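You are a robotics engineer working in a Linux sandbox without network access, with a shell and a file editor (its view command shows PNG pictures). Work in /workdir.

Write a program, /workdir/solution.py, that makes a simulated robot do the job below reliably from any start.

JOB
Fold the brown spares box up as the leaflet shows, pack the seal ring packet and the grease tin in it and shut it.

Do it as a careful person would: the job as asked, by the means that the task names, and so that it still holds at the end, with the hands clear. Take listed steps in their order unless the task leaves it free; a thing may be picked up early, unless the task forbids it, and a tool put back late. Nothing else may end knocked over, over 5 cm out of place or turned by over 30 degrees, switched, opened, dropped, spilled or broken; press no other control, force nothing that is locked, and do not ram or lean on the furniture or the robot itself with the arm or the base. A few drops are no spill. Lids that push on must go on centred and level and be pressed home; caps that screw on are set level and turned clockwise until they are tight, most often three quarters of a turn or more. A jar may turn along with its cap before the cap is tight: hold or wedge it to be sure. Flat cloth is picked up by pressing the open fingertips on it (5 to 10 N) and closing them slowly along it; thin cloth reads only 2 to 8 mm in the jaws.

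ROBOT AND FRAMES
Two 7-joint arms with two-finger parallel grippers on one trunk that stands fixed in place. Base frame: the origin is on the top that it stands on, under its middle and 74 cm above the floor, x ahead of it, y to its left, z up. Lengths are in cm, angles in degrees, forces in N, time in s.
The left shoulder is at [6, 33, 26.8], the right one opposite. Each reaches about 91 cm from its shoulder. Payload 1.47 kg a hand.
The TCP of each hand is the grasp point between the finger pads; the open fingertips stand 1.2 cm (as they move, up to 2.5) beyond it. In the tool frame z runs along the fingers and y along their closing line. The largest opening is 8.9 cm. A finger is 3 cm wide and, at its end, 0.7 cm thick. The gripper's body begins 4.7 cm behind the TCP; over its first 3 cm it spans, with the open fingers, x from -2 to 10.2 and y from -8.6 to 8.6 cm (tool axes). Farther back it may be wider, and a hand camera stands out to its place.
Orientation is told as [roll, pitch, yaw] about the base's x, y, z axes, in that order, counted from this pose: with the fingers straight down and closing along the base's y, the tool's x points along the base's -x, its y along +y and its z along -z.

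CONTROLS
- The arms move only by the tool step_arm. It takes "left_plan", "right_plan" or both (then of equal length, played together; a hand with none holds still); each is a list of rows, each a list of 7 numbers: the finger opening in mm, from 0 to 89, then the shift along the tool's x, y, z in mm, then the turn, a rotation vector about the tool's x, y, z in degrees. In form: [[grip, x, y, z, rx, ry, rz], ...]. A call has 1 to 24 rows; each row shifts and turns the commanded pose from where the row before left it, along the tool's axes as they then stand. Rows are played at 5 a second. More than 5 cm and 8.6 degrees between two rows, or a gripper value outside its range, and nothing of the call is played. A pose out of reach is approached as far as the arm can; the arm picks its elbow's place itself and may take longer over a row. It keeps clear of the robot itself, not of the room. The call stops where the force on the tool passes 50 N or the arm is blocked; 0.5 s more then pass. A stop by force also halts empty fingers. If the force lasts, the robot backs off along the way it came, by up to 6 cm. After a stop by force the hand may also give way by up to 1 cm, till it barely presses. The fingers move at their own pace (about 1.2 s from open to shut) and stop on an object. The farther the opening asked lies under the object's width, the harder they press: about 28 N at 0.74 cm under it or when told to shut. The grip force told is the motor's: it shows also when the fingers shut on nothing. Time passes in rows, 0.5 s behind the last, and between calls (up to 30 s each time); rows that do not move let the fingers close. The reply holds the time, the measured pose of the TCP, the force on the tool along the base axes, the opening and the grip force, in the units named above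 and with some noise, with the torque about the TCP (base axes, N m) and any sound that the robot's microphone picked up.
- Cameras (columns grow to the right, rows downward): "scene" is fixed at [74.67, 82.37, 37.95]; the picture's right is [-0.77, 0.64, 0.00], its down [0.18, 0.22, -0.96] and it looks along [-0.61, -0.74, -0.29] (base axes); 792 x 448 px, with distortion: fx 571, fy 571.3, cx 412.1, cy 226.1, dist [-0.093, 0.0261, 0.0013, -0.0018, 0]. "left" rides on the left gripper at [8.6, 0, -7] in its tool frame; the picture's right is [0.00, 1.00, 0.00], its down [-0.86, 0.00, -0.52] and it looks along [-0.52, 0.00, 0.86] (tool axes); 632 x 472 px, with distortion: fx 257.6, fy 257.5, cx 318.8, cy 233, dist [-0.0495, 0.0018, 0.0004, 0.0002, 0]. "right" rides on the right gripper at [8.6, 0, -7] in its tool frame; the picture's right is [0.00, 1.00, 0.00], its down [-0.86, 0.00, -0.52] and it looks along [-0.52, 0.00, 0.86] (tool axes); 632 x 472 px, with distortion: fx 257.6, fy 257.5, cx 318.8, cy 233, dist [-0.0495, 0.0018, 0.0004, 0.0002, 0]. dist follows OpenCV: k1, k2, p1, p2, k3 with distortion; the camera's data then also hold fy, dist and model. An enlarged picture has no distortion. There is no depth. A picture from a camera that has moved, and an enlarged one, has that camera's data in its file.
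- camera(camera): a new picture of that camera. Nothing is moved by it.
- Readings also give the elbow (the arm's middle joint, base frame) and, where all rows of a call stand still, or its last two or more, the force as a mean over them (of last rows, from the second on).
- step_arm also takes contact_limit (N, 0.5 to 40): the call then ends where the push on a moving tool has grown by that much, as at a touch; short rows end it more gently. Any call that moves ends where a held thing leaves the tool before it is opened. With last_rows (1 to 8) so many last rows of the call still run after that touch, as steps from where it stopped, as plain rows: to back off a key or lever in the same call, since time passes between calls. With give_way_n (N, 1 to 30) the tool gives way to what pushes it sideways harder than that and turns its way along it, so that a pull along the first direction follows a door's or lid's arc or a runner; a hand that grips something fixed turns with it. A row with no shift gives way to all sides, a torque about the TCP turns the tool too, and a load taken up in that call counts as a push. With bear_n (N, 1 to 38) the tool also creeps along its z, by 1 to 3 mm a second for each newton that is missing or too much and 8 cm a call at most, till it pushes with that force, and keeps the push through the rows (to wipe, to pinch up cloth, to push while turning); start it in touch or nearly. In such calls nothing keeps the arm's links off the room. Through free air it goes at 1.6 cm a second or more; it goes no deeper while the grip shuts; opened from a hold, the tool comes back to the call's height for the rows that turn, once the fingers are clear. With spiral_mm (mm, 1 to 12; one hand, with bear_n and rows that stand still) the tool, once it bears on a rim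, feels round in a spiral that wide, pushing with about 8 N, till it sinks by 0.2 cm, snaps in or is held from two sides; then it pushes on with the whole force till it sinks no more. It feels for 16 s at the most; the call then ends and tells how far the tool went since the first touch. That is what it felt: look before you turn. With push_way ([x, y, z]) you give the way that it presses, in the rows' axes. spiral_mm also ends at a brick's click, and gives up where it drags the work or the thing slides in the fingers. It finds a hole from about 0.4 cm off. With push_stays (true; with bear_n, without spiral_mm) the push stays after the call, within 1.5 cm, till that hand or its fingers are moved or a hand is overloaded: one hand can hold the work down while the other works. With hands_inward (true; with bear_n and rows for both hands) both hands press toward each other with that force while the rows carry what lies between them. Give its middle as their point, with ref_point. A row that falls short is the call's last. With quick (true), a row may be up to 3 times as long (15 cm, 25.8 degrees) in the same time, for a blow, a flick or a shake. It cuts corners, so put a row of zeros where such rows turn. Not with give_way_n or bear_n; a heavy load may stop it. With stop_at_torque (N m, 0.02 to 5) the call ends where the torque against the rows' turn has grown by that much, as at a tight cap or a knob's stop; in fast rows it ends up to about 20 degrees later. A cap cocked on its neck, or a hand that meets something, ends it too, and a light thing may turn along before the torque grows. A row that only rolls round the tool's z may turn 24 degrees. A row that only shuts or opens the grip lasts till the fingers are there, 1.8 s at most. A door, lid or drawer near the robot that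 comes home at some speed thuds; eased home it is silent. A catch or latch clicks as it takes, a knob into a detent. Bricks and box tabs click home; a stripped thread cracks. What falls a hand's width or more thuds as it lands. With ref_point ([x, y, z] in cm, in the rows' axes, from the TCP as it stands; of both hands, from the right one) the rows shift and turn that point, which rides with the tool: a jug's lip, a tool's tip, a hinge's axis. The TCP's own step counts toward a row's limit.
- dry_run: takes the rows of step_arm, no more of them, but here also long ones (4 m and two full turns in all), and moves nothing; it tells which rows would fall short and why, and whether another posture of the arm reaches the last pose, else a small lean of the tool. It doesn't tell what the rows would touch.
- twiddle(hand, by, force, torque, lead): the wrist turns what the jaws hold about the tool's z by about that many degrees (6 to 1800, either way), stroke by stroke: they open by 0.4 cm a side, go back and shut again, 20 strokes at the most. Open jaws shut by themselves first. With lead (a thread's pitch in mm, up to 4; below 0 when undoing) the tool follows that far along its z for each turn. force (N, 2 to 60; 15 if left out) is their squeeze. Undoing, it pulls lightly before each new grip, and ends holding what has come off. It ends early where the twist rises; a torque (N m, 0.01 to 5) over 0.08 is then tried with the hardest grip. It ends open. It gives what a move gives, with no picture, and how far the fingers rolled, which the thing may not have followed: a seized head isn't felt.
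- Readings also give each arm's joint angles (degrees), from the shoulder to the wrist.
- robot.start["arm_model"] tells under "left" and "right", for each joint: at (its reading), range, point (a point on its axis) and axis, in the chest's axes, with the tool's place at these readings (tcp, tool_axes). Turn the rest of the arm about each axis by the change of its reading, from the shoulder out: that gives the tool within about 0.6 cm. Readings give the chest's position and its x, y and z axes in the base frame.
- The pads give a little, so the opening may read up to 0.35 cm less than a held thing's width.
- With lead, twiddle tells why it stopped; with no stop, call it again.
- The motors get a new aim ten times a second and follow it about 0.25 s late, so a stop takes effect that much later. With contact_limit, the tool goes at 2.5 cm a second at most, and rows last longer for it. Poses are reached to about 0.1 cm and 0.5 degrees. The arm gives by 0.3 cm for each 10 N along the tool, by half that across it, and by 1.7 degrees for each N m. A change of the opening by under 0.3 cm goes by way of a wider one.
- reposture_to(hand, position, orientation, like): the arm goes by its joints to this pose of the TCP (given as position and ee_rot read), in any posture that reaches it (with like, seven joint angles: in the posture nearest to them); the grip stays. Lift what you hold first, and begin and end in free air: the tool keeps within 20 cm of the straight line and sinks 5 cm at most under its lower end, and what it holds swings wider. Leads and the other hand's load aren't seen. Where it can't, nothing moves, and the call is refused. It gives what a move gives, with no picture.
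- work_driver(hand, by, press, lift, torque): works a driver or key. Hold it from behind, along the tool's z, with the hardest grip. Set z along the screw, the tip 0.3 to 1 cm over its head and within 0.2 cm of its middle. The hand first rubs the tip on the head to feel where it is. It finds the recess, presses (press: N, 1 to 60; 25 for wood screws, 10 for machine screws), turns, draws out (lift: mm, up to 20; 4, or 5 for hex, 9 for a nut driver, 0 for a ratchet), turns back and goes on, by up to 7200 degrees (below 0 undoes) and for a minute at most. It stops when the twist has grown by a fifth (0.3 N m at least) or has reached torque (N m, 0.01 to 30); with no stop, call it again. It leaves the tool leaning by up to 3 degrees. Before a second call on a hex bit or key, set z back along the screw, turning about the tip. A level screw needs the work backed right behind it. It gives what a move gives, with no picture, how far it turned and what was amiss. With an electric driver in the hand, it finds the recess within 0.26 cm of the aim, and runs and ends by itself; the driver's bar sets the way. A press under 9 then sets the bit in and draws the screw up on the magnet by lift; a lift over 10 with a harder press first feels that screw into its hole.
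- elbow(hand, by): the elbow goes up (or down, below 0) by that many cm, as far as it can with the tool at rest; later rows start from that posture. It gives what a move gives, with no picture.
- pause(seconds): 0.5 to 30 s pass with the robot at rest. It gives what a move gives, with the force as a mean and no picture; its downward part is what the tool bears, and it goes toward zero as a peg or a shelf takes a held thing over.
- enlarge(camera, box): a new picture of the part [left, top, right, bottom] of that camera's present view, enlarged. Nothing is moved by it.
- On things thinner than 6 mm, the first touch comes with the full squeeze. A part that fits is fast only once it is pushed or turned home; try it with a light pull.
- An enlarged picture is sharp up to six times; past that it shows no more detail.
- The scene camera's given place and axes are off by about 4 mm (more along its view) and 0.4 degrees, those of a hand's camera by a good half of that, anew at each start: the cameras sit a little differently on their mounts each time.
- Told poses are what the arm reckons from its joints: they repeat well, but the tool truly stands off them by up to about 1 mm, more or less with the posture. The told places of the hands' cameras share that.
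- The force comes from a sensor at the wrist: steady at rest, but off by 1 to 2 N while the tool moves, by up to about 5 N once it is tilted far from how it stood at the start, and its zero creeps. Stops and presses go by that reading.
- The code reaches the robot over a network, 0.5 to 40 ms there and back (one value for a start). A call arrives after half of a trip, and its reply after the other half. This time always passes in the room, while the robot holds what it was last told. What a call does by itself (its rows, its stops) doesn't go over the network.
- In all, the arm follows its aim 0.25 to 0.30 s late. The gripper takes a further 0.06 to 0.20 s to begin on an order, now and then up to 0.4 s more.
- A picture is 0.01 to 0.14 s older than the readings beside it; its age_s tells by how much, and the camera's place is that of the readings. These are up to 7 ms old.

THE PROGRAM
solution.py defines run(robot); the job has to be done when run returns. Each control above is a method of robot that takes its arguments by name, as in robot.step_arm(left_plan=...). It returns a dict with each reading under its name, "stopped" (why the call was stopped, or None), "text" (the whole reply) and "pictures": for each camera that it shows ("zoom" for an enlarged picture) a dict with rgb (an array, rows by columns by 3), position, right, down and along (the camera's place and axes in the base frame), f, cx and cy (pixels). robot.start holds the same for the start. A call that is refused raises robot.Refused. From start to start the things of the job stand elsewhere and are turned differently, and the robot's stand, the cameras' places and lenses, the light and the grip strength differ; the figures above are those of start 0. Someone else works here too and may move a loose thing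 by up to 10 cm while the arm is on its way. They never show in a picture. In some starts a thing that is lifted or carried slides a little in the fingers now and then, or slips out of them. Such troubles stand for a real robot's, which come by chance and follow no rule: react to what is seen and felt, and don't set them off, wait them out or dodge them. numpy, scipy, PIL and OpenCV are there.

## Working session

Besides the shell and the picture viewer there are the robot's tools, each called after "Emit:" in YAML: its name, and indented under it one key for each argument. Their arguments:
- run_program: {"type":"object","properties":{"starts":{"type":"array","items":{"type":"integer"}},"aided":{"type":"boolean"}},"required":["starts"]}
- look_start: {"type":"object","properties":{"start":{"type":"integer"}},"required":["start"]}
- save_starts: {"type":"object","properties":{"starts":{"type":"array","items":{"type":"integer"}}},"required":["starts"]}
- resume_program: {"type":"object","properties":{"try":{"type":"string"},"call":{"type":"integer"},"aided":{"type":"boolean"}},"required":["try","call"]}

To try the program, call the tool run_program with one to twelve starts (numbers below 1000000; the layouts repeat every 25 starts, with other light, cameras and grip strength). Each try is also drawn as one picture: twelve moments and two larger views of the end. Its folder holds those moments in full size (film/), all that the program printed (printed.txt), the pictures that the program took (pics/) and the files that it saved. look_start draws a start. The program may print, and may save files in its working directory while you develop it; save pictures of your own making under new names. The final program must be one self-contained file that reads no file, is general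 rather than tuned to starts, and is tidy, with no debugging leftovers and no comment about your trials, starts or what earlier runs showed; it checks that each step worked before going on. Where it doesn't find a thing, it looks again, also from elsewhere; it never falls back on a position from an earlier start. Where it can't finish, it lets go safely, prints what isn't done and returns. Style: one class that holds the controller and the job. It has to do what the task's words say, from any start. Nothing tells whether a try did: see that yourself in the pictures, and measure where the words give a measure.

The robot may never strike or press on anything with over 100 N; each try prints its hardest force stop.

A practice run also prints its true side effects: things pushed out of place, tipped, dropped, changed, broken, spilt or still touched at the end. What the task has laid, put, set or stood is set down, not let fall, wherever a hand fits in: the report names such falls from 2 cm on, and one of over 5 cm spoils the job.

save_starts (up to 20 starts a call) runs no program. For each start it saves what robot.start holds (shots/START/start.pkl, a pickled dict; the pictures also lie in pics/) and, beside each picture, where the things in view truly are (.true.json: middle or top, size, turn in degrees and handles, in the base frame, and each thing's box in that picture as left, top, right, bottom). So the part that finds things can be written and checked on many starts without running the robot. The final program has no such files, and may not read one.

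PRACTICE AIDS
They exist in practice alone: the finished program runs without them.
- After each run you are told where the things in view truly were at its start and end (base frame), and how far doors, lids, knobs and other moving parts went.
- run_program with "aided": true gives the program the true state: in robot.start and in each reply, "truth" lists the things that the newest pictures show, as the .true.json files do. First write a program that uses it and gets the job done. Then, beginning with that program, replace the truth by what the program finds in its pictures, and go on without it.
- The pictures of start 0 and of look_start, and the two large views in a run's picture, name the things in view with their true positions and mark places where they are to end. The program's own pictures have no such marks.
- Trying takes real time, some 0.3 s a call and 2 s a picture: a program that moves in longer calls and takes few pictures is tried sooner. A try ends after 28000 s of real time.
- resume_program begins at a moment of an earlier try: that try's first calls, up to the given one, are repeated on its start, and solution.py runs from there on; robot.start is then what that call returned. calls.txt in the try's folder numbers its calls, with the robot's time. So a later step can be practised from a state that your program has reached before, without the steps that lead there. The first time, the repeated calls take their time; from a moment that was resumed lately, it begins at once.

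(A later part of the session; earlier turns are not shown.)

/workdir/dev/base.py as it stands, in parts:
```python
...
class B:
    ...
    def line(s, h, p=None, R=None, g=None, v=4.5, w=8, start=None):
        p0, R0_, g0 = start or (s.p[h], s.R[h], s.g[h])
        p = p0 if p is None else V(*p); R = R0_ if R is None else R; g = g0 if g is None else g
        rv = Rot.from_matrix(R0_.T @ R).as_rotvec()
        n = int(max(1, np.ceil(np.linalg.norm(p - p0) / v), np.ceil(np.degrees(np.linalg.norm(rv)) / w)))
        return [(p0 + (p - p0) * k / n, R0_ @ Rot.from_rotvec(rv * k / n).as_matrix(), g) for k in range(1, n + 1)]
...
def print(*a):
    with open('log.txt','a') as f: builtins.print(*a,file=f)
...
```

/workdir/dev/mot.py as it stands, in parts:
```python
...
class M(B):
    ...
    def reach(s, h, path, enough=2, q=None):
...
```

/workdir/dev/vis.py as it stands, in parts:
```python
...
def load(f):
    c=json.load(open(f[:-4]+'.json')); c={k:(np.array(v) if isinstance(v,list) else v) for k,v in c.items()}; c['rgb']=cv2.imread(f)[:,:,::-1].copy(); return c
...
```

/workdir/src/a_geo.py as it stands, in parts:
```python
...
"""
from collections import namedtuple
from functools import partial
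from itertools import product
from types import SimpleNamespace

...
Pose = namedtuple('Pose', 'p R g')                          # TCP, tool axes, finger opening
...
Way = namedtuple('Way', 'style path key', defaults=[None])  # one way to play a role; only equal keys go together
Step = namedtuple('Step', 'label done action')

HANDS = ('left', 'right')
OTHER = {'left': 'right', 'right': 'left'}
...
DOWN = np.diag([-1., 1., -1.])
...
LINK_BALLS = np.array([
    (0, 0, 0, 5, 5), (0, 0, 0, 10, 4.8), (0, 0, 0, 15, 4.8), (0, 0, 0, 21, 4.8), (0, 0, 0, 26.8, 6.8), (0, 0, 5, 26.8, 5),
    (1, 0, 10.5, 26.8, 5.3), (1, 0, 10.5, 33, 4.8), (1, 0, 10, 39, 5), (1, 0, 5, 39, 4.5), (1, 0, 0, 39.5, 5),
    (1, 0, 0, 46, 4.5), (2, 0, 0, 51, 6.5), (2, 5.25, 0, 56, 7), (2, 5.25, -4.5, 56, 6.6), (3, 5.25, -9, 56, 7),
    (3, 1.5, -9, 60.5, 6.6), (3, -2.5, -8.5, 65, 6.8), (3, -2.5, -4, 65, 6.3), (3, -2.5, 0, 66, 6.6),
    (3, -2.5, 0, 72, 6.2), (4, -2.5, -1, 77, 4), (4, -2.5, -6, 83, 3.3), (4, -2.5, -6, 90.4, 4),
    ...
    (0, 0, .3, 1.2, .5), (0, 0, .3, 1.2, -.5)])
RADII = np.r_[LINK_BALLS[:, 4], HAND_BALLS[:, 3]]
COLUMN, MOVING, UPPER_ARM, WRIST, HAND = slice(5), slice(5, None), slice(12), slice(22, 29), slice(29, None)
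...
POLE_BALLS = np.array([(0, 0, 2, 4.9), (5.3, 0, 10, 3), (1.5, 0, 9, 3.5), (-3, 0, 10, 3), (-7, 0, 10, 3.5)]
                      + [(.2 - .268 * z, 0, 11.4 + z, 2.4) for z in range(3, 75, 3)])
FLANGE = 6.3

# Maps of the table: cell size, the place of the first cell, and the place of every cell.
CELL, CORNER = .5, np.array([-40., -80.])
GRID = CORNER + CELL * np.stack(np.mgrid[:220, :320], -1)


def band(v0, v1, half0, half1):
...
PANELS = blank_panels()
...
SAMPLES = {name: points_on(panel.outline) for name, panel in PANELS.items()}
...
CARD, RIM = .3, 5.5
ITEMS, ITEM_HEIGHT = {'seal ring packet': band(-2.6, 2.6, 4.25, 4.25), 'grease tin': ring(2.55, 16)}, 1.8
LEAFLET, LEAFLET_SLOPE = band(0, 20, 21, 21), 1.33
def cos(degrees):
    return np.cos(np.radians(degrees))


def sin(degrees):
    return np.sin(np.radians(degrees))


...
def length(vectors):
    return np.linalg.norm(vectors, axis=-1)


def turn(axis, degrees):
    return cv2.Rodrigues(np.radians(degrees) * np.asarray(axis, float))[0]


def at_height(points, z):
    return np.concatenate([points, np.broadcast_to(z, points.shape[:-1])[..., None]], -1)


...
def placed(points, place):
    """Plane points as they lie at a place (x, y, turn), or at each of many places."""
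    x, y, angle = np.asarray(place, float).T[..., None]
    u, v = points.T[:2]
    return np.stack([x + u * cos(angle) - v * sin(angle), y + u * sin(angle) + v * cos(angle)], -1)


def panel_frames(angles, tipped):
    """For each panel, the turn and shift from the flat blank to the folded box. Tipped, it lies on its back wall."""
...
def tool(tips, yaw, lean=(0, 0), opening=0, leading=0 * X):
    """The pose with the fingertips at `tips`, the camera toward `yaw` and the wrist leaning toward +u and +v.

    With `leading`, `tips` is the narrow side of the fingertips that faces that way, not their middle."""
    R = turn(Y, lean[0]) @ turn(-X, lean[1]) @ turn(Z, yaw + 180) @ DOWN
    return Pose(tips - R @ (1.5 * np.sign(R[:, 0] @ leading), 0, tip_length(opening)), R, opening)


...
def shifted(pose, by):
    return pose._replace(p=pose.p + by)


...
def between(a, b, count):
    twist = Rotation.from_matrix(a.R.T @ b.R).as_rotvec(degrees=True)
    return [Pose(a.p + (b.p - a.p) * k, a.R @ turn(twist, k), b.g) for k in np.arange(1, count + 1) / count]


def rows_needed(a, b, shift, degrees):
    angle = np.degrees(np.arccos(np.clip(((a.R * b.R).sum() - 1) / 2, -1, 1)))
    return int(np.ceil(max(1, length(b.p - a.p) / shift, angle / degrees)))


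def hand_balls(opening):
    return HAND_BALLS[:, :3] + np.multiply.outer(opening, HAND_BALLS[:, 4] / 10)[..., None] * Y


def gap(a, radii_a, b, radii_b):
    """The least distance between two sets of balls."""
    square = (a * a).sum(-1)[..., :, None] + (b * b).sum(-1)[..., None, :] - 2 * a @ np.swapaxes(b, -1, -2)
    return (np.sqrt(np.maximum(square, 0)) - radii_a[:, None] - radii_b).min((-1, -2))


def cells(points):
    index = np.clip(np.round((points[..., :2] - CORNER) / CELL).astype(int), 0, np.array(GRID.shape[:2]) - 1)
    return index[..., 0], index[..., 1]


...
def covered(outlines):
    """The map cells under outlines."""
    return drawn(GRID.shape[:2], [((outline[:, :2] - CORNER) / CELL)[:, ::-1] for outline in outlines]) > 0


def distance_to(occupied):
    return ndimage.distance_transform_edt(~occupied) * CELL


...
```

View /tmp/a.png

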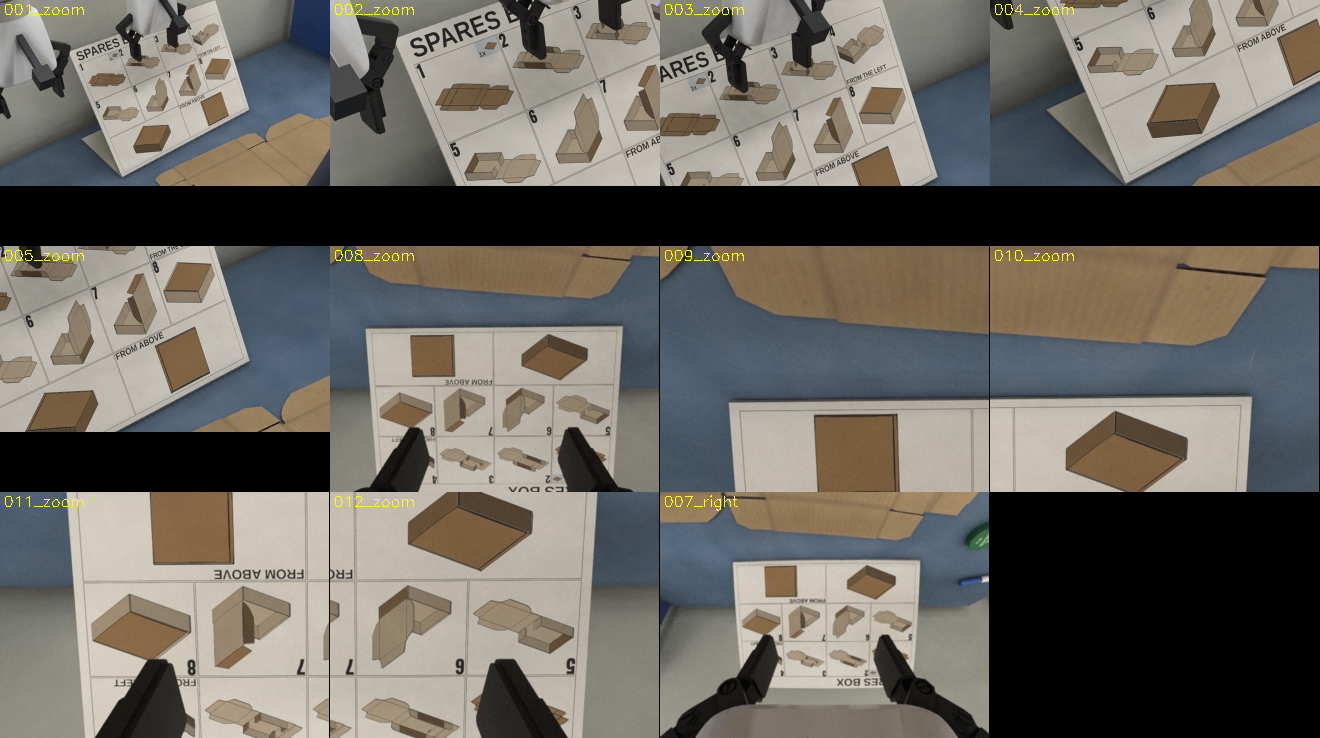

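```bash
cd /workdir; cat dev/e5.py dev/e6.py dev/e7.py dev/e8.py; python3 -c "
import pickle,sys,scipy,numpy,cv2;print(sys.version,scipy.__version__,numpy.__version__,cv2.__version__)
for k in (0,5):
    s=pickle.load(open('shots/%d/start.pkl'%k,'rb'));print(s['arm_model']['left']['point'][0],s['arm_model']['right']['point'][0],s['chest position'])
print(s['arm_model']['left']['range'])
"; cat runs/040_start10/log.txt | head -30; head -c 1500 runs/041_start10/log.txt
```

```text
def lidholds(b,h,spots):
    return [(k,o,[(p[0][0]+b.Rb[:,1]*24.5,)+p[0][1:]]) for k,o,p in holds(b,h,spots)]
def run(robot):
    b=begin(robot); HIDE.extend('LBE RBE LFE RFE LS RS FW WT IW'.split())
    try:
        tray_up(b); need(b,'back wall',38); b.tall=[b.block((-9.5,-4,0),(9.5,5,19)),b.block((-9.5,0,0),(9.5,10,12))]
        sides(b,8.65,4.45,(26,28,24,29.5)); need(b,'right lid wing',35); need(b,'left lid wing',35)
        for s in (1,-1): overfold(b,s,156,8.65,(26,29,23),lidholds)
        need(b,'right lid wing',80); need(b,'left lid wing',80)
        flap(b,168); need(b,'lid flap',80)
        upright(b); b.tall=[b.block((-9.5,18,0),(9.5,27,21)),b.block((-9.5,11,0),(9.5,18,16))]
        close(b)
    except SystemExit: pass
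def run(robot):
    b=begin(robot); h='right'
    def Q(w,g,z,tv=0): return b.P(1,-9.8+w-g/20,z,0,g=g,tv=tv)
    def show(t):
        b.show(h,t); print('   ',{k:v for k,v in b.last.items() if not k.startswith(('left','right','chest')) and k not in ('text','truth','pictures','t','stopped')})
    for x in (Q(3.4,35,2),Q(3,35,.8),Q(2,20,.8),Q(.5,0,.8)):
        b.play({h:b.line(h,*x,v=.4)}); show('close')
    print(b.last['text'])
    b.run(h,[(x[0],x[1],40)]); show('let go'); b.locate()
    b.run(h,[Q(2.5,40,7),Q(.7,0,7),Q(.7,0,7),Q(.7,0,6.2)]); b.wait(1)
    for z in (5.7,5.4,5.1,6.5): b.run(h,[Q(.7,0,z)],v=.3); show('press')
    b.run(h,[Q(.7,0,9)]); b.reach(h,[b.P(0,-2,9,90,g=89)])
    cv2.imwrite('in.png',robot.camera(camera=h)['pictures'][h]['rgb'][:,:,::-1])
def run(robot):
    b=begin(robot); HIDE.extend('LFE RFE LS RS WT IW FW'.split())
    try:
        flap(b,135); need(b,'lid flap',60)
        for s in (1,-1): ear(b,s,1,162,50)
        backup(b); need(b,'back wall',20); b.tall=[b.block((-9.5,22,0),(9.5,32,15)),b.block((-9.5,11,0),(9.5,22,10))]
        close(b)
    except SystemExit: pass
def run(robot):
    b=M(robot); out=[]
    for yaw,x in ((0,26),(180,24)):
        b.team({h:[(0,0,[(V(x,20*m,36),rpy(0,15,yaw),89)])] for h,m in zip(HANDS,(1,-1))})
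        for h in HANDS:
            r=robot.camera(camera=h); out.append({k:v for k,v in r.items()}); out[-1]['q']={k:b.q(k) for k in HANDS}
    pickle.dump(out,open('views.pkl','wb'))
3.13.15 (main, Aug  5 2026, 12:25:43) [GCC 15.3.0] 1.16.1 2.3.5 4.12.0
[6.0, 33.0, 0.0] [6.0, -33.0, 0.0] [0.01, 0.0, 26.81]
[6.0, 33.0, 0.0] [6.0, -33.0, 0.0] [-0.0, -0.0, 26.8]
[[-175.0, 175.0], [-116.0, 118.0], [-175.0, 175.0], [-3.0, 181.0], [-175.0, 175.0], [-95.0, 178.0], [-175.0, 175.0]]
shut t303 [-0.1 -0.4  0.3]  g0/9.2 FW=90 IW=109 WT=71 [23.5, 7.7, 0.2] -1.0 t0 
let go t308 [-0.3 -0.2  0.1]  g40/40.4 FW=90 IW=106 WT=73 [23.4, -7.3, 0.2] -1.0 t0 
press t312 [-1.1 -0.6  4.3]   FW=90 IW=102 WT=77 [23.4, -7.3, 0.2] -1.0 t0 
[]
press t312 [-2.6 -2.  10.1]   FW=90 IW=98 WT=81 [23.4, -7.3, 0.2] -1.0 t0 ['heard: click, click']
['heard: click, click']
press t313 [-4.6 -3.1 15.9]   FW=90 IW=98 WT=81 [23.4, -7.3, 0.2] -1.0 t0 
[]
press t315 [-0.1 -0.2  0.2]   FW=90 IW=98 WT=82 [23.4, -7.3, 0.2] -1.0 t0 
[]
solo -0.2 right 180
gripped t323 [ 0.2 -0.2  0.1]  g0/9.6 IW=99 [23.4, -7.2, 0.2] -1.0 t0 
STOP stopped in row 20 (right hand): the arm was blocked; the commanded pose is 
swung t328 [3.2 2.  7.3]  g0/26.8 BW=26 IW=108 LLW=1 L=33 RLW=1 [23.9, 8.5, 11.4] -1.0 t60 
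swung t331 [ 1.8 -0.1  2.6]  g0/9.2 BW=47 IW=108 LLW=1 L=9 RLW=1 [23.6, -4.4, 7.8] 0.0 t49 
free t333 [1.5 0.4 1.7]  g50/49.6 BW=21 IW=106 LLW=1 L=11 RLW=1 [23.6, -7.9, 0.2] 0.0 t0 
team 2.7 [((29.5, 1), (1, 29.5, 0, 15)), ((29.5, 1), (-1, 29.5, 180, -15))] 1s
in3.2 t348 [26.1  2.   0.3] [-22.7  -3.    6.1]  BW=18 IW=106 L=8 RLW=1 [24.2, -8.6, 1.1] 1.0 t5 
arc t351 [3.7 0.4 0.2] [-4.5  0.1 -0.1]  BW=15 IW=106 LLW=86 L=9 RLW=23 [22.4, -8.5, 3.0] -1.0 t13 
rest t353 [-0.2  0.3  0.1]   BW=16 IW=106 LLW=39 L=8 RLW=13 [23.4, -8.2, 0.2] 0.0 t0 
up t360 [6.1 1.1 0.3] [-6.  -0.6  1.2]  BW=16 IW=106 LLW=103 L=8 RLW=20 [19.4, -8.6, 1.6] -1.0 t7 
up t364 [-3.9 -1.9  2.1] [3.3 0.6 0.7]  BW=18 IW=106 LLW=95 L=10 RLW=100 [24.5, -8.6, 3.1] 2.0 t14 
end t367 [-0.4 -0.3  0. ]   BW=15 IW=107 LLW=56 L=8 RLW=53 [24.0, -8.5, 0.2] 2.0 t0 
team 3.0 [('left', (29, 0, 15)), ('left', (0, 5, 0, 10, 0))] 2s
over t384 [0.  0.1 0. ] [-1.2 -1.5 14.1]  BW=13 IW=107 LLW=55 L=6 RLW=53 [30.8, -23.4, 2.3] -4.0 t13 
w t391 [-0.1  0.3  0. ] [-1.2 -1.4 14. ]  BW=13 IW=107 LLW=55 L=6 RLW=53 [30.8, -23.4, 2.3] -4.0 t13 
done t393 [-0.2  0.2  0.1] [-1.2 -1.6 13.9]  BW=13 IW=107 LLW=55 L=6 RLW=53 [30.8, -23.4, 2.3] -4.0 t13 
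team 2.2 [('right', (2, 3, 25, 0, 90)), ('right', (29, 180, 15))] 2s
over t416 [-2.9 -0.5  3.1] [-1.4  0.8 15.8]  BW=13 IW=104 LLW=162 L=3 RLW=53 [31.0, -23.6, 3.0] -3.0 t16 
w t422 [-2.1  0.4  2.6] [-0.8  0.6 15.6]  BW=13 IW=103 LLW=163 L=3 RLW=53 [31.0, -23.6, 3.0] -3.0 t16 
team 1.6 [((26, 1), (1, 26, 0, 15)), ((26, 1), (-1, 26, 180, -15))] 1s
in2.9 t328 [23.6  0.7  0.2] [-21.8  -0.4   6.7]  RLW=4 [23.5, -7.2, 0.2] 0.0 t0 
arc t331 [16.5  1.6  7.1] [-20.5  -1.5   4.2]  LLW=29 RLW=40 [23.7, -7.3, 0.2] 0.0 t0 
rest t333 [-0.3  0.2  0. ]   LLW=11 RLW=17 [23.7, -7.3, 0.2] 0.0 t0 
up t340 [3.3 0.1 2.4] [-4.2  0.   0.2]  LLW=11 RLW=89 [23.5, -7.3, 0.2] -1.0 t0 
up t344 [-4.6 -0.9  2. ] [4.4 1.2 1.8]  LLW=88 RLW=89 [24.2, -7.4, 0.2] 1.0 t0 
end t347 [-0.6 -0.2 -0.1]   LLW=44 RLW=51 [24.1, -7.4, 0.2] 1.0 t0 
team 3.0 [('left', (29, 180, 15)), ('left', (0, 5, 0, 10, 0))] 2s
over t370 [3.7 0.9 2.9] [-2.2 -2.  15.3]  LLW=44 RLW=157 [24.3, -7.2, 0.2] 1.0 t0 
w t377 [3.1 0.6 2.3] [-2.2 -2.  15.3]  LLW=44 RLW=158 [24.3, -7.2, 0.2] 1.0 t0 
done t379 [-0.3  0.3 -0.2] [-2.5 -1.6 15.1]  LLW=44 RLW=93 [24.3, -7.2, 0.2] 1.0 t0 
team 3.0 [('right', (2, 3, 25, 0, 90)), ('right', (23, 180, -15))] 2s
over t396 [-4.3 -0.6  2.7] [ 2.4  0.3 26.5]  LLW=156 RLW=87 [24.3, -7.4, 0.2] 1.0 t0 
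w t403 [-3.7 -0.4  2.1] [ 2.5  0.6 25.1]  LLW=156 RLW=87 [24.3, -7.4, 0.2] 1.0 t0 
done t405 [-0.7  0.  -0.1] [ 2.5  0.4 26.6]  LLW=92 RLW=87 [24.3, -7.4, 0.2] 1.0 t0 
team 1.1 [('left', (3, 90, 0)), ('left', (20.5, -90, -15))] 1s
pinched t418 [-0.3 -0.1 -0.4]  g0/2.8 LLW=92 RLW=90 [24.2, -7.4, 0.2] 1.0 t0 
lifted t419 [-0.4 -0.2 -0.6]  g0/4.0 LLW=92 RLW=85 [24.2, -7.4, 0.5] 1.0 t2 
touch t422 [-0.7  7.  -0.1] [ 0.4 -6.9  0.3]  LLW=92 L=-1 LF=2 RLW=88 [24.5, -7.9, 0.4] 2.0 t1 
arc t424 [-
```

```bash
cd /workdir; cat > src/b_arm.py <<'EOF'

def distance_field(height):
    """For each level and map cell, the distance to what stands on a map of heights."""
    flat = np.array([cv2.distanceTransform((height <= z).astype('u1'), cv2.DIST_L2, 0) for z in LEVELS])
    flat = np.minimum(flat * CELL, 99) ** 2
    return np.sqrt([(flat[:k + 1] + LEVELS[k::-1, None, None] ** 2).min(0) for k in range(len(LEVELS))])


def free_around(field, points):
    return field[(np.clip(np.round(points[..., 2]).astype(int), 0, len(LEVELS) - 1), *cells(points))]


def arm_model(start, hand):
    """An arm's joints in the base frame, and its balls as they lie at the model's readings."""
    model = {key: np.array(value) for key, value in start['arm_model'][hand].items()}
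    chest, axes = np.array(start['chest position']), np.array(start['chest axes'])
    arm = SimpleNamespace(at=model['at'], limits=model['range'].T, point=model['point'] @ axes + chest,
                          axis=model['axis'] @ axes / length(model['axis'])[:, None],
                          tcp=model['tcp'] @ axes + chest, R=(model['tool_axes'] @ axes).T)
    arm.foot = arm.point[0, :2]
    R, t = link_frames(arm, np.zeros((1, 7)))
    centres = LINK_BALLS[:, 1:4] * (1, -np.sign(arm.foot[1]), 1) + np.r_[arm.foot, 0]
    arm.balls = np.einsum('bji,bj->bi', R[0, LINKS], centres - t[0, LINKS])
    return arm


def link_frames(arm, postures):
    """For each posture and link, its turn and shift from the model's readings."""
    angles, skew = (postures - arm.at)[..., None, None], np.cross(np.eye(3), arm.axis[:, None])
    R = np.eye(3) + sin(angles) * skew + (1 - cos(angles)) * (skew @ skew)
    t = arm.point - np.einsum('njab,jb->nja', R, arm.point)
    for j in range(1, 7):
        t[:, j] = t[:, j - 1] + np.einsum('nab,nb->na', R[:, j - 1], t[:, j])
        R[:, j] = R[:, j - 1] @ R[:, j]
    return R, t


def tool_of(arm, frames):
    R, t = frames
    return R[:, 6] @ arm.tcp + t[:, 6], R[:, 6] @ arm.R


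def solve(arm, p, R, postures, rounds):
    """The postures nearest to the given ones that bring the tool to p and R, and by how much they miss."""
    for left in range(rounds, -1, -1):
        frames = link_frames(arm, postures)
        tcp, axes = tool_of(arm, frames)
        twist = np.cross(axes, R, axis=-2).sum(-1) / 2
        angle = np.arctan2(length(twist), ((axes * R).sum((1, 2)) - 1) / 2)
        error = np.c_[(p - tcp) / 30, twist * (angle / (length(twist) + 1e-9))[:, None]]
        if not left:
            return postures, length(error)
        points, pivots = (np.einsum('njab,jb->nja', frames[0], vectors) for vectors in (arm.point, arm.axis))
        rates = np.concatenate([np.cross(pivots, tcp[:, None] - points - frames[1]) / 30, pivots], 2)
        step = rates @ np.linalg.solve(rates.transpose(0, 2, 1) @ rates + 1e-4 * np.eye(6), error[..., None])
        step = np.degrees(step[..., 0])
        postures = np.clip(postures + step / np.maximum(1, abs(step).max(1, keepdims=True) / 25), *arm.limits)


def arm_balls(arm, postures, opening):
    R, t = link_frames(arm, postures)
    tcp, axes = tool_of(arm, (R, t))
    return np.concatenate([np.einsum('nkab,kb->nka', R[:, LINKS], arm.balls) + t[:, LINKS],
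                           hand_balls(opening) @ axes.transpose(0, 2, 1) + tcp[:, None]], 1)


def clearance(arm, postures, opening, field, others):
    """For each posture, its least room: to other balls, to itself, to the things in a field and to the joints' ends."""
    balls = arm_balls(arm, postures, opening)
    moving, radii, upper = balls[:, MOVING], RADII[MOVING], (balls[:, UPPER_ARM], RADII[UPPER_ARM])
    slack = np.minimum(postures - arm.limits[0], arm.limits[1] - ELBOW_RESERVE - postures)
    return np.min([gap(moving, radii, others[:, :3], others[:, 3]),
                   gap(balls[:, WRIST], RADII[WRIST], *upper) - 2,
                   gap(balls[:, HAND], RADII[HAND], *upper),
                   (free_around(field, moving) - radii).min(1),
                   (moving[..., 2] - radii)[:, :-4].min(1) + 1,
                   (moving[..., 0] - radii).min(1) + ROOM_BEHIND,
                   slack.min(1) / 4 - .5], 0)


def distinct(groups, postures, merit, most):
    """The indices of the best few postures of each group that differ clearly from one another."""
    chosen = []
    for group in np.unique(groups):
        left = np.flatnonzero(groups == group)
        for _ in range(most):
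            if len(left):
                chosen.append(left[merit[left].argmax()])
                left = left[abs(postures[left] - postures[chosen[-1]]).max(1) > 25]
    return np.array(chosen, int)

EOF
cat > src/c_mov.py <<'EOF'

class BoxPacker:
    """The controller and the job."""

    def __init__(self, robot):
        self.robot, self.reading = robot, robot.start
        self.random = np.random.default_rng(0)
        self.arm = {hand: arm_model(robot.start, hand) for hand in HANDS}
        self.aim = {hand: self.measured(hand) for hand in HANDS}
        self.zero = {hand: np.zeros(3) for hand in HANDS}   # the force read in free air
        self.mount = {hand: np.zeros(3) for hand in HANDS}  # how far a camera sits off its told place
        self.place, self.mirror = np.zeros(3), 1            # of the box: x, y, turn; -1 if the lid lies to the right
        self.angle = dict.fromkeys(PANELS, 0.)
        self.tipped = self.locked = False
        self.clicks = 0
        self.items = dict.fromkeys(ITEMS)
        self.leaflet = None
        self.table = np.ones(GRID.shape[:2], bool)
        self.unknown = self.table.copy()                    # where something tall may stand
        self.room = self.airspace = None

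    # ---- Frames and readings ----

    def frame(self, place):
        return turn(Z, place[2]) * (self.mirror, 1, 1), np.r_[place[:2], 0]

    def world(self, pose):
        axes, origin = self.frame(self.place)
        return Pose(axes @ pose.p + origin, axes @ pose.R * (1, self.mirror, 1), pose.g)

    def local(self, pose):
        axes, origin = self.frame(self.place)
        return Pose((pose.p - origin) @ axes, axes.T @ pose.R * (1, self.mirror, 1), pose.g)

    def measured(self, hand):
        R = Rotation.from_euler('xyz', self.reading[f'{hand}_ee_rot'], degrees=True).as_matrix() @ DOWN
        return Pose(np.array(self.reading[f'{hand}_position']), R, np.clip(10 * self.reading[f'{hand}_opening'], 0, 89))

    def here(self, hand):
        return self.local(self.aim[hand])

    def force(self, hand):
        return (self.reading[f'{hand}_contact_force'] - self.zero[hand]) @ self.frame(self.place)[0]

    def posture(self, hand):
        return np.array([self.reading[f'{hand}_joint angles']])

    def body(self, hand, posture=None):
        """An arm's balls: (x, y, z, radius)."""
        posture = self.posture(hand) if posture is None else posture
        return np.c_[arm_balls(self.arm[hand], posture, self.aim[hand].g)[0], RADII]

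    def take_bearings(self):
        """Counts further moves from where the hands really are."""
        self.aim = {hand: self.measured(hand)._replace(g=self.aim[hand].g) for hand in HANDS}

    # ---- Moving ----

    def play(self, rows, **options):
        """Plays up to 24 rows of poses in the base frame. Returns why the call was stopped, or None."""
        plans = {f'{hand}_plan': [] for hand in rows[0]}
        for row in rows:
            for hand, pose in row.items():
                before, self.aim[hand] = self.aim[hand], pose
                twist = Rotation.from_matrix(before.R.T @ pose.R).as_rotvec(degrees=True)
                plans[f'{hand}_plan'].append(np.r_[pose.g, 10 * (pose.p - before.p) @ before.R, twist].tolist())
        self.reading = self.robot.step_arm(**plans, **options)
        self.clicks += sum(line.count('click') for line in self.reading['text'].splitlines() if 'heard' in line)
        if self.reading['stopped']:
            self.take_bearings()
        return self.reading['stopped']

    def move(self, paths, pace=4.5, **options):
        """Moves the hands in step through their poses, `pace` cm a row. Returns whether a touch ended the move."""
        rows = [self.aim]
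        for k in range(max(map(len, paths.values()))):
            legs = {hand: (rows[-1][hand], self.world(path[min(k, len(path) - 1)])) for hand, path in paths.items()}
            count = max(rows_needed(*leg, pace, 8) for leg in legs.values())
            rows += [dict(zip(legs, poses)) for poses in zip(*(between(*leg, count) for leg in legs.values()))]
        for first in range(1, len(rows), 24):
            stop = self.play(rows[first:first + 24], **options)
            if stop and 'held thing' in stop and not self.carrying:
                rest = rows[min(first + int(re.search(r'\d+', stop)[0]), len(rows) - 1):]
                return self.move({hand: [self.local(row[hand]) for row in rest] for hand in paths}, pace, **options)
            if stop and 'contact_limit' in options and 'held thing' not in stop:
                return True
            if stop:
                raise RuntimeError(stop)
            if any(length(self.measured(hand).p - self.aim[hand].p) > 1 + length(self.force(hand)) / 10 for hand in paths):
                raise RuntimeError('an arm fell short')
        return False

    def grip(self, hand, opening):
        """Opens or shuts the fingers and returns the opening that they reach."""
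        self.move({hand: [self.here(hand)._replace(g=opening)]})
        return self.measured(hand).g

    def wait(self, seconds):
        self.reading = self.robot.pause(seconds=seconds)

    def descend(self, parts):
        """Feels the way down to just above the first poses."""
        self.take_bearings()
        if self.move({part.hand: [shifted(part.path[0], Z * .6)] for part in parts}, contact_limit=6):
            raise RuntimeError('something is in the way')
        self.take_bearings()
        self.zero = {hand: np.array(self.reading[f'{hand}_contact_force']) for hand in HANDS}

    def press(self, hand, pose, newtons):
        """Sets the fingertips down at a pose and presses straight down there."""
        self.move({hand: [shifted(pose, Z * -.1)]}, .3)
        for _ in range(5):
            excess = self.force(hand) - Z * newtons
            if abs(excess).max() < 1.8:
                break
            if self.here(hand).p[2] < pose.p[2] - 1.2:
                raise RuntimeError('there is nothing firm under the fingers')
            self.move({hand: [shifted(self.here(hand), excess * (.02, .02, .025))]}, .3)

    def retreat(self):
        """Lets go of what is pinched and lifts the hands into free air."""
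        self.take_bearings()
        self.carrying = False
        for hand in HANDS:
            if self.measured(hand).g > self.aim[hand].g + 1.5:
                self.grip(hand, min(89, self.measured(hand).g + 22))
        self.map_room()
        tops = {hand: self.local(self.hover(self.aim[hand])) for hand in HANDS}
        if any(tops[hand].p[2] > self.aim[hand].p[2] + .5 for hand in HANDS):
            self.move({hand: [tops[hand]] for hand in HANDS}, 2)

EOF
cat > src/d_plan.py <<'EOF'
    # ---- Planning ----

    def heights(self, without=None):
        """A map of the heights of all that stands on the table, but for the box and the named item."""
        feet = np.min([length(GRID - arm.foot) for arm in self.arm.values()], 0)
        items = {name: covered([placed(ITEMS[name], place)]) for name, place in self.items.items() if place is not None}
        doubtful = self.unknown & (feet > 20) & np.all([distance_to(item) > 9 for item in items.values()], 0)
        height = np.maximum(34. * doubtful, 1.5 * (feet < FLANGE))
        for name in items.keys() - {without}:
            height[items[name]] = ITEM_HEIGHT + 1
        if self.leaflet is not None:
            board = covered([placed(LEAFLET, self.leaflet)])
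            height[board] = .5 + LEAFLET_SLOPE * (GRID[board] - self.leaflet[:2]) @ turn(Z, self.leaflet[2])[:2, 1]
        return height

    def box_points(self):
        """Points all over the box as it is folded now."""
        frames = panel_frames(self.angle, self.tipped)
        return np.concatenate([at_height(SAMPLES[name], CARD) @ frames[name][0].T + frames[name][1] for name in PANELS])

    def map_room(self, without=None):
        """Maps what a working hand has to keep off (room) and what a travelling one has to (airspace)."""
        height, (axes, origin) = self.heights(without), self.frame(self.place)
        self.room = distance_field(height)
        box = self.box_points() @ axes.T + origin
        np.maximum.at(height, cells(box), box[:, 2] + 1)
        self.airspace = distance_field(np.maximum(height, RIM + 1))

    def hover(self, pose):
        """The lowest pose straight above the given one from which the hand is free to travel."""
        balls = hand_balls(pose.g) @ pose.R.T + pose.p + LEVELS[:, None, None] * Z
        free = (free_around(self.airspace, balls) - RADII[HAND]).min(1) > 2.7
        return shifted(pose, Z * free.argmax())

    def candidates(self, hand, ways, seeds):
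        """The best few postures in which an arm can follow each way, with their room and their balls on the way."""
        arm, fixed = self.arm[hand], np.r_[POLE_BALLS, self.body(OTHER[hand])[COLUMN]]
        paths = [[self.world(pose) for pose in way.path] for way in ways]
        stages = list(zip(*([self.hover(path[0]), *path, self.hover(path[-1])] for path in paths)))
        which = np.repeat(range(len(ways)), seeds)
        q = self.random.uniform(*arm.limits * .8, (len(which), 7))
        q[::seeds] = self.posture(hand)
        room, track = np.full(len(q), AMPLE), np.zeros((len(q), 0, 8))
        for k, stage in enumerate(stages):
            legs = list(zip(stages[max(0, k - 1)], stage))
            count = max(rows_needed(*leg, 5, 20) for leg in legs)
            for poses in zip(*(between(*leg, count) for leg in legs)):
                p, R, opening = (np.array(values)[which] for values in zip(*poses))
                before, (q, miss) = q, solve(arm, p, R, q, 3 if k else 22)
                room = np.min([room, clearance(arm, q, opening, self.room if k else self.airspace, fixed),
                               6 - 2000 * miss, 12 - abs(q - before).max(1) / 4 * bool(k)], 0)
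            track = np.concatenate([track, np.c_[q, opening][:, None]], 1)
            cost = abs(track[:, 0, :7] - self.posture(hand)).sum(1) / 1500 + .5 * which / len(ways)
            keep = distinct(which, q, room - cost, 4 if k == len(stages) - 1 else 10)
            which, q, room, track, cost = (values[keep[room[keep] > -1]] for values in (which, q, room, track, cost))
        balls = np.stack([arm_balls(arm, stage[:, :7], stage[:, 7]) for stage in track.transpose(1, 0, 2)], 1)
        return [Part(hand, *ways[which[i]], track[i, :1, :7], room[i], cost[i], balls[i]) for i in range(len(q))]

    def plan(self, roles, seeds=20):
        """Shares out two roles among the hands. Returns the least room on the way and a part for each role."""
        pairs = [(a, b) for hand in HANDS if all(roles) for a, b in
                 product(self.candidates(hand, roles[0], seeds), self.candidates(OTHER[hand], roles[1], seeds))
                 if a.key == b.key]
        best, result = -9, (-9, None)
        for a, b in sorted(pairs, key=lambda pair: sum(part.cost for part in pair) - min(part.room for part in pair)):
            if min(a.room, b.room) - a.cost - b.cost <= best:
                break
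            stages = np.arange(max(len(a.balls), len(b.balls)) - 1)
            balls_a, balls_b = (part.balls[np.r_[np.minimum(stages, len(part.balls) - 2), -1]] for part in (a, b))
            room = min(a.room, b.room, gap(balls_a, RADII, balls_b, RADII).min() - 1)
            if room - a.cost - b.cost > best:
                best, result = room - a.cost - b.cost, (room, (a, b))
        return result

    def route(self, hand, start, goal, other, direct):
        """Postures that take an arm from start to goal by straight joint moves while the other one stands at `other`."""
        arm, others = self.arm[hand], np.r_[POLE_BALLS, self.body(OTHER[hand], other)]
        room = partial(clearance, arm, opening=self.aim[hand].g, field=self.airspace, others=others)
        need, shares = min(2, room(np.r_[start, goal]).min() - .3), np.linspace(0, 1, 22)[:, None]

        def free(a, b):
            q = (a[:, None] * (1 - shares) + b[:, None] * shares).reshape(-1, 7)
            p = tool_of(arm, link_frames(arm, q))[0].reshape(-1, len(shares), 3)
            return ((length(p - p[:, :1] * (1 - shares) - p[:, -1:] * shares).max(1) < 17)
                    & (p[:, [0, -1], 2].min(1) - p[..., 2].min(1) < 4) & (room(q).reshape(p.shape[:2]).min(1) > need))

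        if direct and free(start, goal)[0]:
            return [(hand, goal)]
        for spread in (20, 35, 50, 70) * int(room(goal)[0] > -.5):
            share = self.random.uniform(0, 1, (400, 1))
            stops = start * (1 - share) + goal * share + self.random.normal(0, spread, (400, 7))
            stops = stops[room(stops) > AMPLE][:80]
            ways = sorted(product(stops[free(start, stops), None], stops[free(stops, goal), None]),
                          key=lambda way: np.sqrt(abs(np.diff([start, *way, goal], axis=0)).max(2)).sum())
            for a, b in ways[:100]:
                if free(a, b)[0]:
                    return [(hand, a), (hand, b), (hand, goal)]
        return None

    def itinerary(self, goals, direct):
        """The joint moves that bring both arms to their goals, one after the other; one may first have to make way."""
        orders = [list(goals.items()), list(goals.items())[::-1]]
        aside = ([(part.hand, part.posture), *order] for order in orders for part in
                 sorted(self.candidates(order[1][0], self.idle(), 20), key=lambda part: part.cost - part.room)[:2])
        for order in chain(orders, aside):
            now, moves = {hand: self.posture(hand) for hand in HANDS}, []
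            for hand, goal in order:
                leg = self.route(hand, now[hand], goal, now[OTHER[hand]], direct)
                if leg is None:
                    break
                now[hand], moves = goal, moves + leg
            else:
                return moves
        return []

    def travel(self, parts, direct):
        """Brings the arms into the parts' postures. Returns whether they got there."""
        if any(abs(self.aim[part.hand].g - part.path[0].g) > 3 for part in parts):
            self.move({part.hand: [self.here(part.hand)._replace(g=part.path[0].g)] for part in parts})
        for hand, posture in self.itinerary({part.hand: part.posture for part in parts}, direct):
            if abs(self.posture(hand) - posture).max() > 1:
                (p,), (R,) = tool_of(self.arm[hand], link_frames(self.arm[hand], posture))
                orientation = Rotation.from_matrix(R @ DOWN).as_euler('xyz', degrees=True)
                with suppress(self.robot.Refused):
                    self.reading = self.robot.reposture_to(hand=hand, position=p.tolist(), like=posture[0].tolist(),
                                                           orientation=orientation.tolist())
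                self.take_bearings()
            if abs(self.posture(hand) - posture).max() > 12:
                return False
        return all(abs(self.posture(part.hand) - part.posture).max() <= 12 for part in parts)

    def engage(self, roles, parts=None):
        """Brings both hands to hover over the beginnings of their roles, and returns their parts."""
        for attempt in range(4):
            if attempt or parts is None:
                parts = self.plan(roles, 20 + 10 * attempt)[1]
            if parts and self.travel(parts, direct=attempt % 2 == 0):
                return parts
        raise RuntimeError('the arms find no way there')

    def idle(self):
        """The role of a hand that keeps out of the way."""
        return [Way(None, [self.local(tool(np.array([27, y, 32]), yaw, opening=89))])
                for yaw in (180, 0, 90, -90) for y in (32, -32)]

EOF
python3 - <<'EOF'
s=open('/workdir/src/a_geo.py').read()
s=s.replace("""from collections import namedtuple
from functools import partial
from itertools import product
""","""import re
from collections import Counter, namedtuple
from contextlib import suppress
from functools import partial
from itertools import chain, product
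""")
s=s.replace("Step = namedtuple(","Part = namedtuple('Part', 'hand style path key posture room cost balls')  # a way as one arm would go it\nStep = namedtuple(")
s=s.replace("RADII = np.r_[","LINKS, RADII = LINK_BALLS[:, 0].astype(int), np.r_[")
s=s.replace("FLANGE = 6.3\n","FLANGE, ROOM_BEHIND, ELBOW_RESERVE = 6.3, 27, np.array([0, 0, 0, 8, 0, 0, 0])\nAMPLE, ENOUGH = 3., 1.  # room around the arms\n")
s=s.replace("""GRID = CORNER + CELL * np.stack(np.mgrid[:220, :320], -1)
""","""GRID = CORNER + CELL * np.stack(np.mgrid[:220, :320], -1)
LEVELS = np.arange(48, dtype='f')
""")
open('/workdir/src/a_geo.py','w').write(s)
s=open('/workdir/src/c_mov.py').read()
s=s.replace("self.tipped = self.locked = False","self.tipped = self.locked = self.carrying = False")
open('/workdir/src/c_mov.py','w').write(s)
EOF
grep -h -o "STOP.*" runs/*/log.txt | sort | uniq -c | sort -rn | head -8; grep -h "held" runs/*/calls.txt | head -2 | cut -c1-400
```

```text
      6 STOP stopped in row 5 (right hand): the force on the tool passed its limit at 50
      6 STOP stopped in row 3 (right hand): the force on the tool passed its limit at 50
      3 STOP stopped in row 2 (right hand): the force on the tool passed its limit at 50
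      1 STOP stopped in row 9 (left hand): the force on the tool changed by as much as was asked; the commanded pose now lies on the row's line, as far along as the tool got
      1 STOP stopped in row 8 (right hand): the force on the tool changed by as much as was asked; the commanded pose now lies on the row's line, as far along as the tool got
      1 STOP stopped in row 7 (left hand): the force on the tool changed by as much as was asked; the commanded pose now lies on the row's line, as far along as the tool got
      1 STOP stopped in row 4 (right hand): the force on the tool passed its limit at 50
      1 STOP stopped in row 4 (left hand): the force on the tool passed its limit at 50 N (the readings are from after the stop); the commanded pose is now the measured one
```

```bash
cd /workdir; grep -h -o ".\{0,60\}held thing.\{0,160\}" runs/*/*.txt | sort | uniq -c | head -4; tail -3 runs/047_start10/calls.txt | cut -c1-250; cat runs/047_start10/log.txt | tail -42 | cut -c1-150
```

```text
      1 STOP row 5 (left hand): the held thing left the tool; the commanded p
      1 STOP row 7 (left hand): the held thing left the tool; the commanded p
      1 STOP stopped in row 1 (left hand): the held thing left the tool; the commanded pose is now the measured one
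      1 STOP stopped in row 3 (right hand): the held thing left the tool; the commanded 
283 567.5 s step_arm
284 570.0 s step_arm
285 595.5 s pause
touch t422 [-0.5  6.6  0. ] [ 0.3 -6.6  0. ]  LBE=78 LLW=92 L=-1 LF=2 RBE=78 RLW=84 [24.5, -7.9, 1.1] 2.0 t6 
arc t424 [-1.5  7.4  0.4] [-0.4 -8.2  1.9]  LBE=78 LLW=92 LF=35 RBE=78 RLW=90 [24.7, -7.9, 0.2] 2.0 t0 
arc t426 [-0.2  2.9 -0.2] [ 0.2 -3.5  1.2]  LBE=78 LLW=92 LF=87 RBE=78 RLW=90 [24.4, -7.6, 0.2] 2.0 t0 
arc t428 [0.  3.4 0.8] [ 0.3 -3.7  1.2]  LBE=78 LLW=92 LF=133 RBE=78 RLW=90 [24.4, -7.7, 0.2] 2.0 t0 
done t437 [ 0.   0.2 -0.1]   LBE=78 LLW=92 LF=77 RBE=78 RLW=90 [24.2, -7.4, 0.2] 1.0 t0 
team 1.8 [('left', 90), ('left', (0, 5, 0, 10, -90))] 2s
ear t456 [ 0.2  0.9 -0.1] [-1.4 -1.3 11.3]  LBE=78 RBE=108 RLW=90 [24.2, -7.4, 0.2] 1.0 t0 
ear t458 [-0.4  0.7 -0.3] [-1.2 -1.3 11.2]  LBE=78 RBE=166 RLW=90 [24.2, -7.4, 0.2] 1.0 t0 
done t464 [0.3 0.3 0.2] [-0.9 -1.3 10.9]  LBE=78 RBE=96 RLW=90 [24.2, -7.4, 0.2] 1.0 t0 
team 2.6 [('left', 90), ('left', (2, 5, 15, 10, -90))] 2s
ear t482 [ 0.1  0.6 -0.2] [-0.6  0.9 10.9]  LBE=108 LLW=92 RBE=95 [24.2, -7.4, 0.2] 1.0 t0 
ear t484 [0.5 0.5 0.2] [-0.3  0.9 10.8]  LBE=165 LLW=92 RBE=95 [24.2, -7.4, 0.2] 1.0 t0 
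done t490 [ 0.  -0.1 -0.3] [-0.3  0.7 11. ]  LBE=95 LLW=92 RBE=95 [24.2, -7.4, 0.2] 1.0 t0 
team 1.4 [('left', (22, -90, 45)), ('left', (-3, 0, -20, -90))] 2s
gripped t506 [0.6 0.5 3.8] [-0.4  0.2 12.3] g0/2.8 LBE=95 LF=77 RBE=95 RLW=90 [24.2, -7.4, 0.2] 1.0 t0 
swung t508 [ 0.6  4.1 -2. ] [-0.9 -0.4 12.7] g0/3.2 BW=20 LBE=95 L=5 LF=77 RLW=90 [24.2, -7.4, 0.2] 1.0 t0 
swung t509 [-0.5  2.9 -0.8] [-0.8 -1.1 12.9] g0/2.8 BW=46 LBE=95 L=5 RBE=95 RLW=90 [24.2, -7.5, 0.2] 1.0 t0 
swung t511 [-0.8  3.2  3.5] [-1.1 -0.6 12.9] g0/2.8 BW=71 LBE=95 L=5 RBE=95 RLW=90 [24.1, -7.5, 0.2] 1.0 t0 
back t518 [2.5 0.4 1.1] [-0.9 -1.6 14.2] g0/2.8 BW=39 LBE=95 L=3 RBE=95 RLW=90 [24.1, -7.6, 0.2] 1.0 t0 
free t520 [-0.1  0.1 -0.1] [-1.  -1.5 14. ] g30/30.0 BW=24 LBE=95 L=-1 RBE=95 RLW=90 [24.1, -7.6, 0.2] 1.0 t0 
team -2.1 [('left', (4, 90)), ('left', -90)] 1s
stop t530 [-0.4  0.  -0.2]   LLW=92 L=-1 LF=77 RBE=95 RLW=90 [24.1, -7.6, 0.2] 1.0 t0 
arc t534 [-0.2  0.8 -0.1]   BW=50 LLW=92 L=3 LF=77 RLW=90 [24.1, -7.6, 0.2] 0.0 t0 
arc t538 [ 0.1  0.6 -0.1]   LLW=92 L=8 LF=77 RBE=95 RLW=90 [24.3, -7.6, 0.2] -1.0 t0 
arc t539 [0.1 0.7 0.3]   LLW=92 L=12 LF=77 RBE=95 RLW=90 [24.3, -7.6, 0.2] -1.0 t0 
arc t540 [-0.2  0.9  0.3]   LLW=92 L=24 LF=77 RBE=95 RLW=90 [24.4, -7.6, 0.2] -2.0 t0 
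arc t542 [0.1 0.6 0.7]   LLW=92 L=41 LF=77 RBE=95 RLW=90 [24.5, -7.6, 0.2] -3.0 t0 
arc t544 [ 0.  -0.2  1.7]   BW=91 LBE=95 L=66 LF=77 RBE=95 RLW=90 [24.5, -7.6, 0.2] -3.0 t0 
guide t548 [-0.5  1.4  2.8]   BW=91 LBE=95 L=65 LF=101 RBE=95 RLW=90 [24.5, -7.6, 0.2] -3.0 t0 
close t550 [-0.5  1.   3.2]   BW=91 LBE=95 L=72 LF=104 RBE=95 RLW=90 [24.5, -7.6, 0.2] -3.0 t0 
close t551 [-0.9  2.4  6.5] [ 0.  -2.7 -1.2]  BW=91 LBE=95 L=74 LF=104 RBE=95 RLW=90 [24.5, -7.6, 0.2] -3.0 t0 
close t552 [-2.4  4.9 11.1] [-0.1 -4.7  0. ]  BW=91 LBE=95 L=77 LF=103 RBE=95 RLW=90 [24.5, -7.6, 0.2] -3.0 t0 
unguided t556 [0.4 0.2 1.5]   BW=90 LBE=95 L=82 LF=96 RBE=95 RLW=90 [24.5, -7.6, 0.2] -3.0 t0 
close t557 [-0.1  0.   3.5]   BW=90 LBE=95 L=88 LF=92 RBE=95 RLW=90 [24.5, -7.6, 0.2] -3.0 t0 
press t560 [0.2 0.3 0.1]   BW=90 LBE=95 L=89 LF=91 RBE=95 RLW=90 [24.5, -7.6, 0.2] -3.0 t0 
press t560 [0.  0.  0.8]   BW=90 LBE=95 L=90 LF=90 RBE=95 RLW=90 [24.5, -7.6, 0.2] -3.0 t0 
press t561 [ 0.4 -0.1  1.5]   BW=90 LBE=94 L=91 LF=89 RBE=95 RLW=90 [24.5, -7.6, 0.2] -3.0 t0 
press t562 [ 0.4 -0.4  3.4]   BW=90 LBE=95 L=92 LF=88 RBE=95 RLW=90 [24.5, -7.6, 0.2] -3.0 t0 
free t568 [0.  0.2 0. ] [0.2 0.  3.1]  LLW=92 L=92 LF=88 RBE=95 RLW=90 [24.5, -7.6, 0.2] -3.0 t0 
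 SHORT ['(row 10: the arm would meet the other arm; short by 1.0 cm and 0.0 degrees)']
free t570 [0.  0.2 0. ]   BW=88 LBE=94 L=92 LF=88 RBE=94 RLW=90 [24.5, -7.6, 0.2] -3.0 t0 
later t596 [-0.3  0.1  0.1]   BW=88 LBE=94 L=92 LF=88 RBE=94 RLW=90 [24.5, -7.6, 0.2] -3.0 t0 
```

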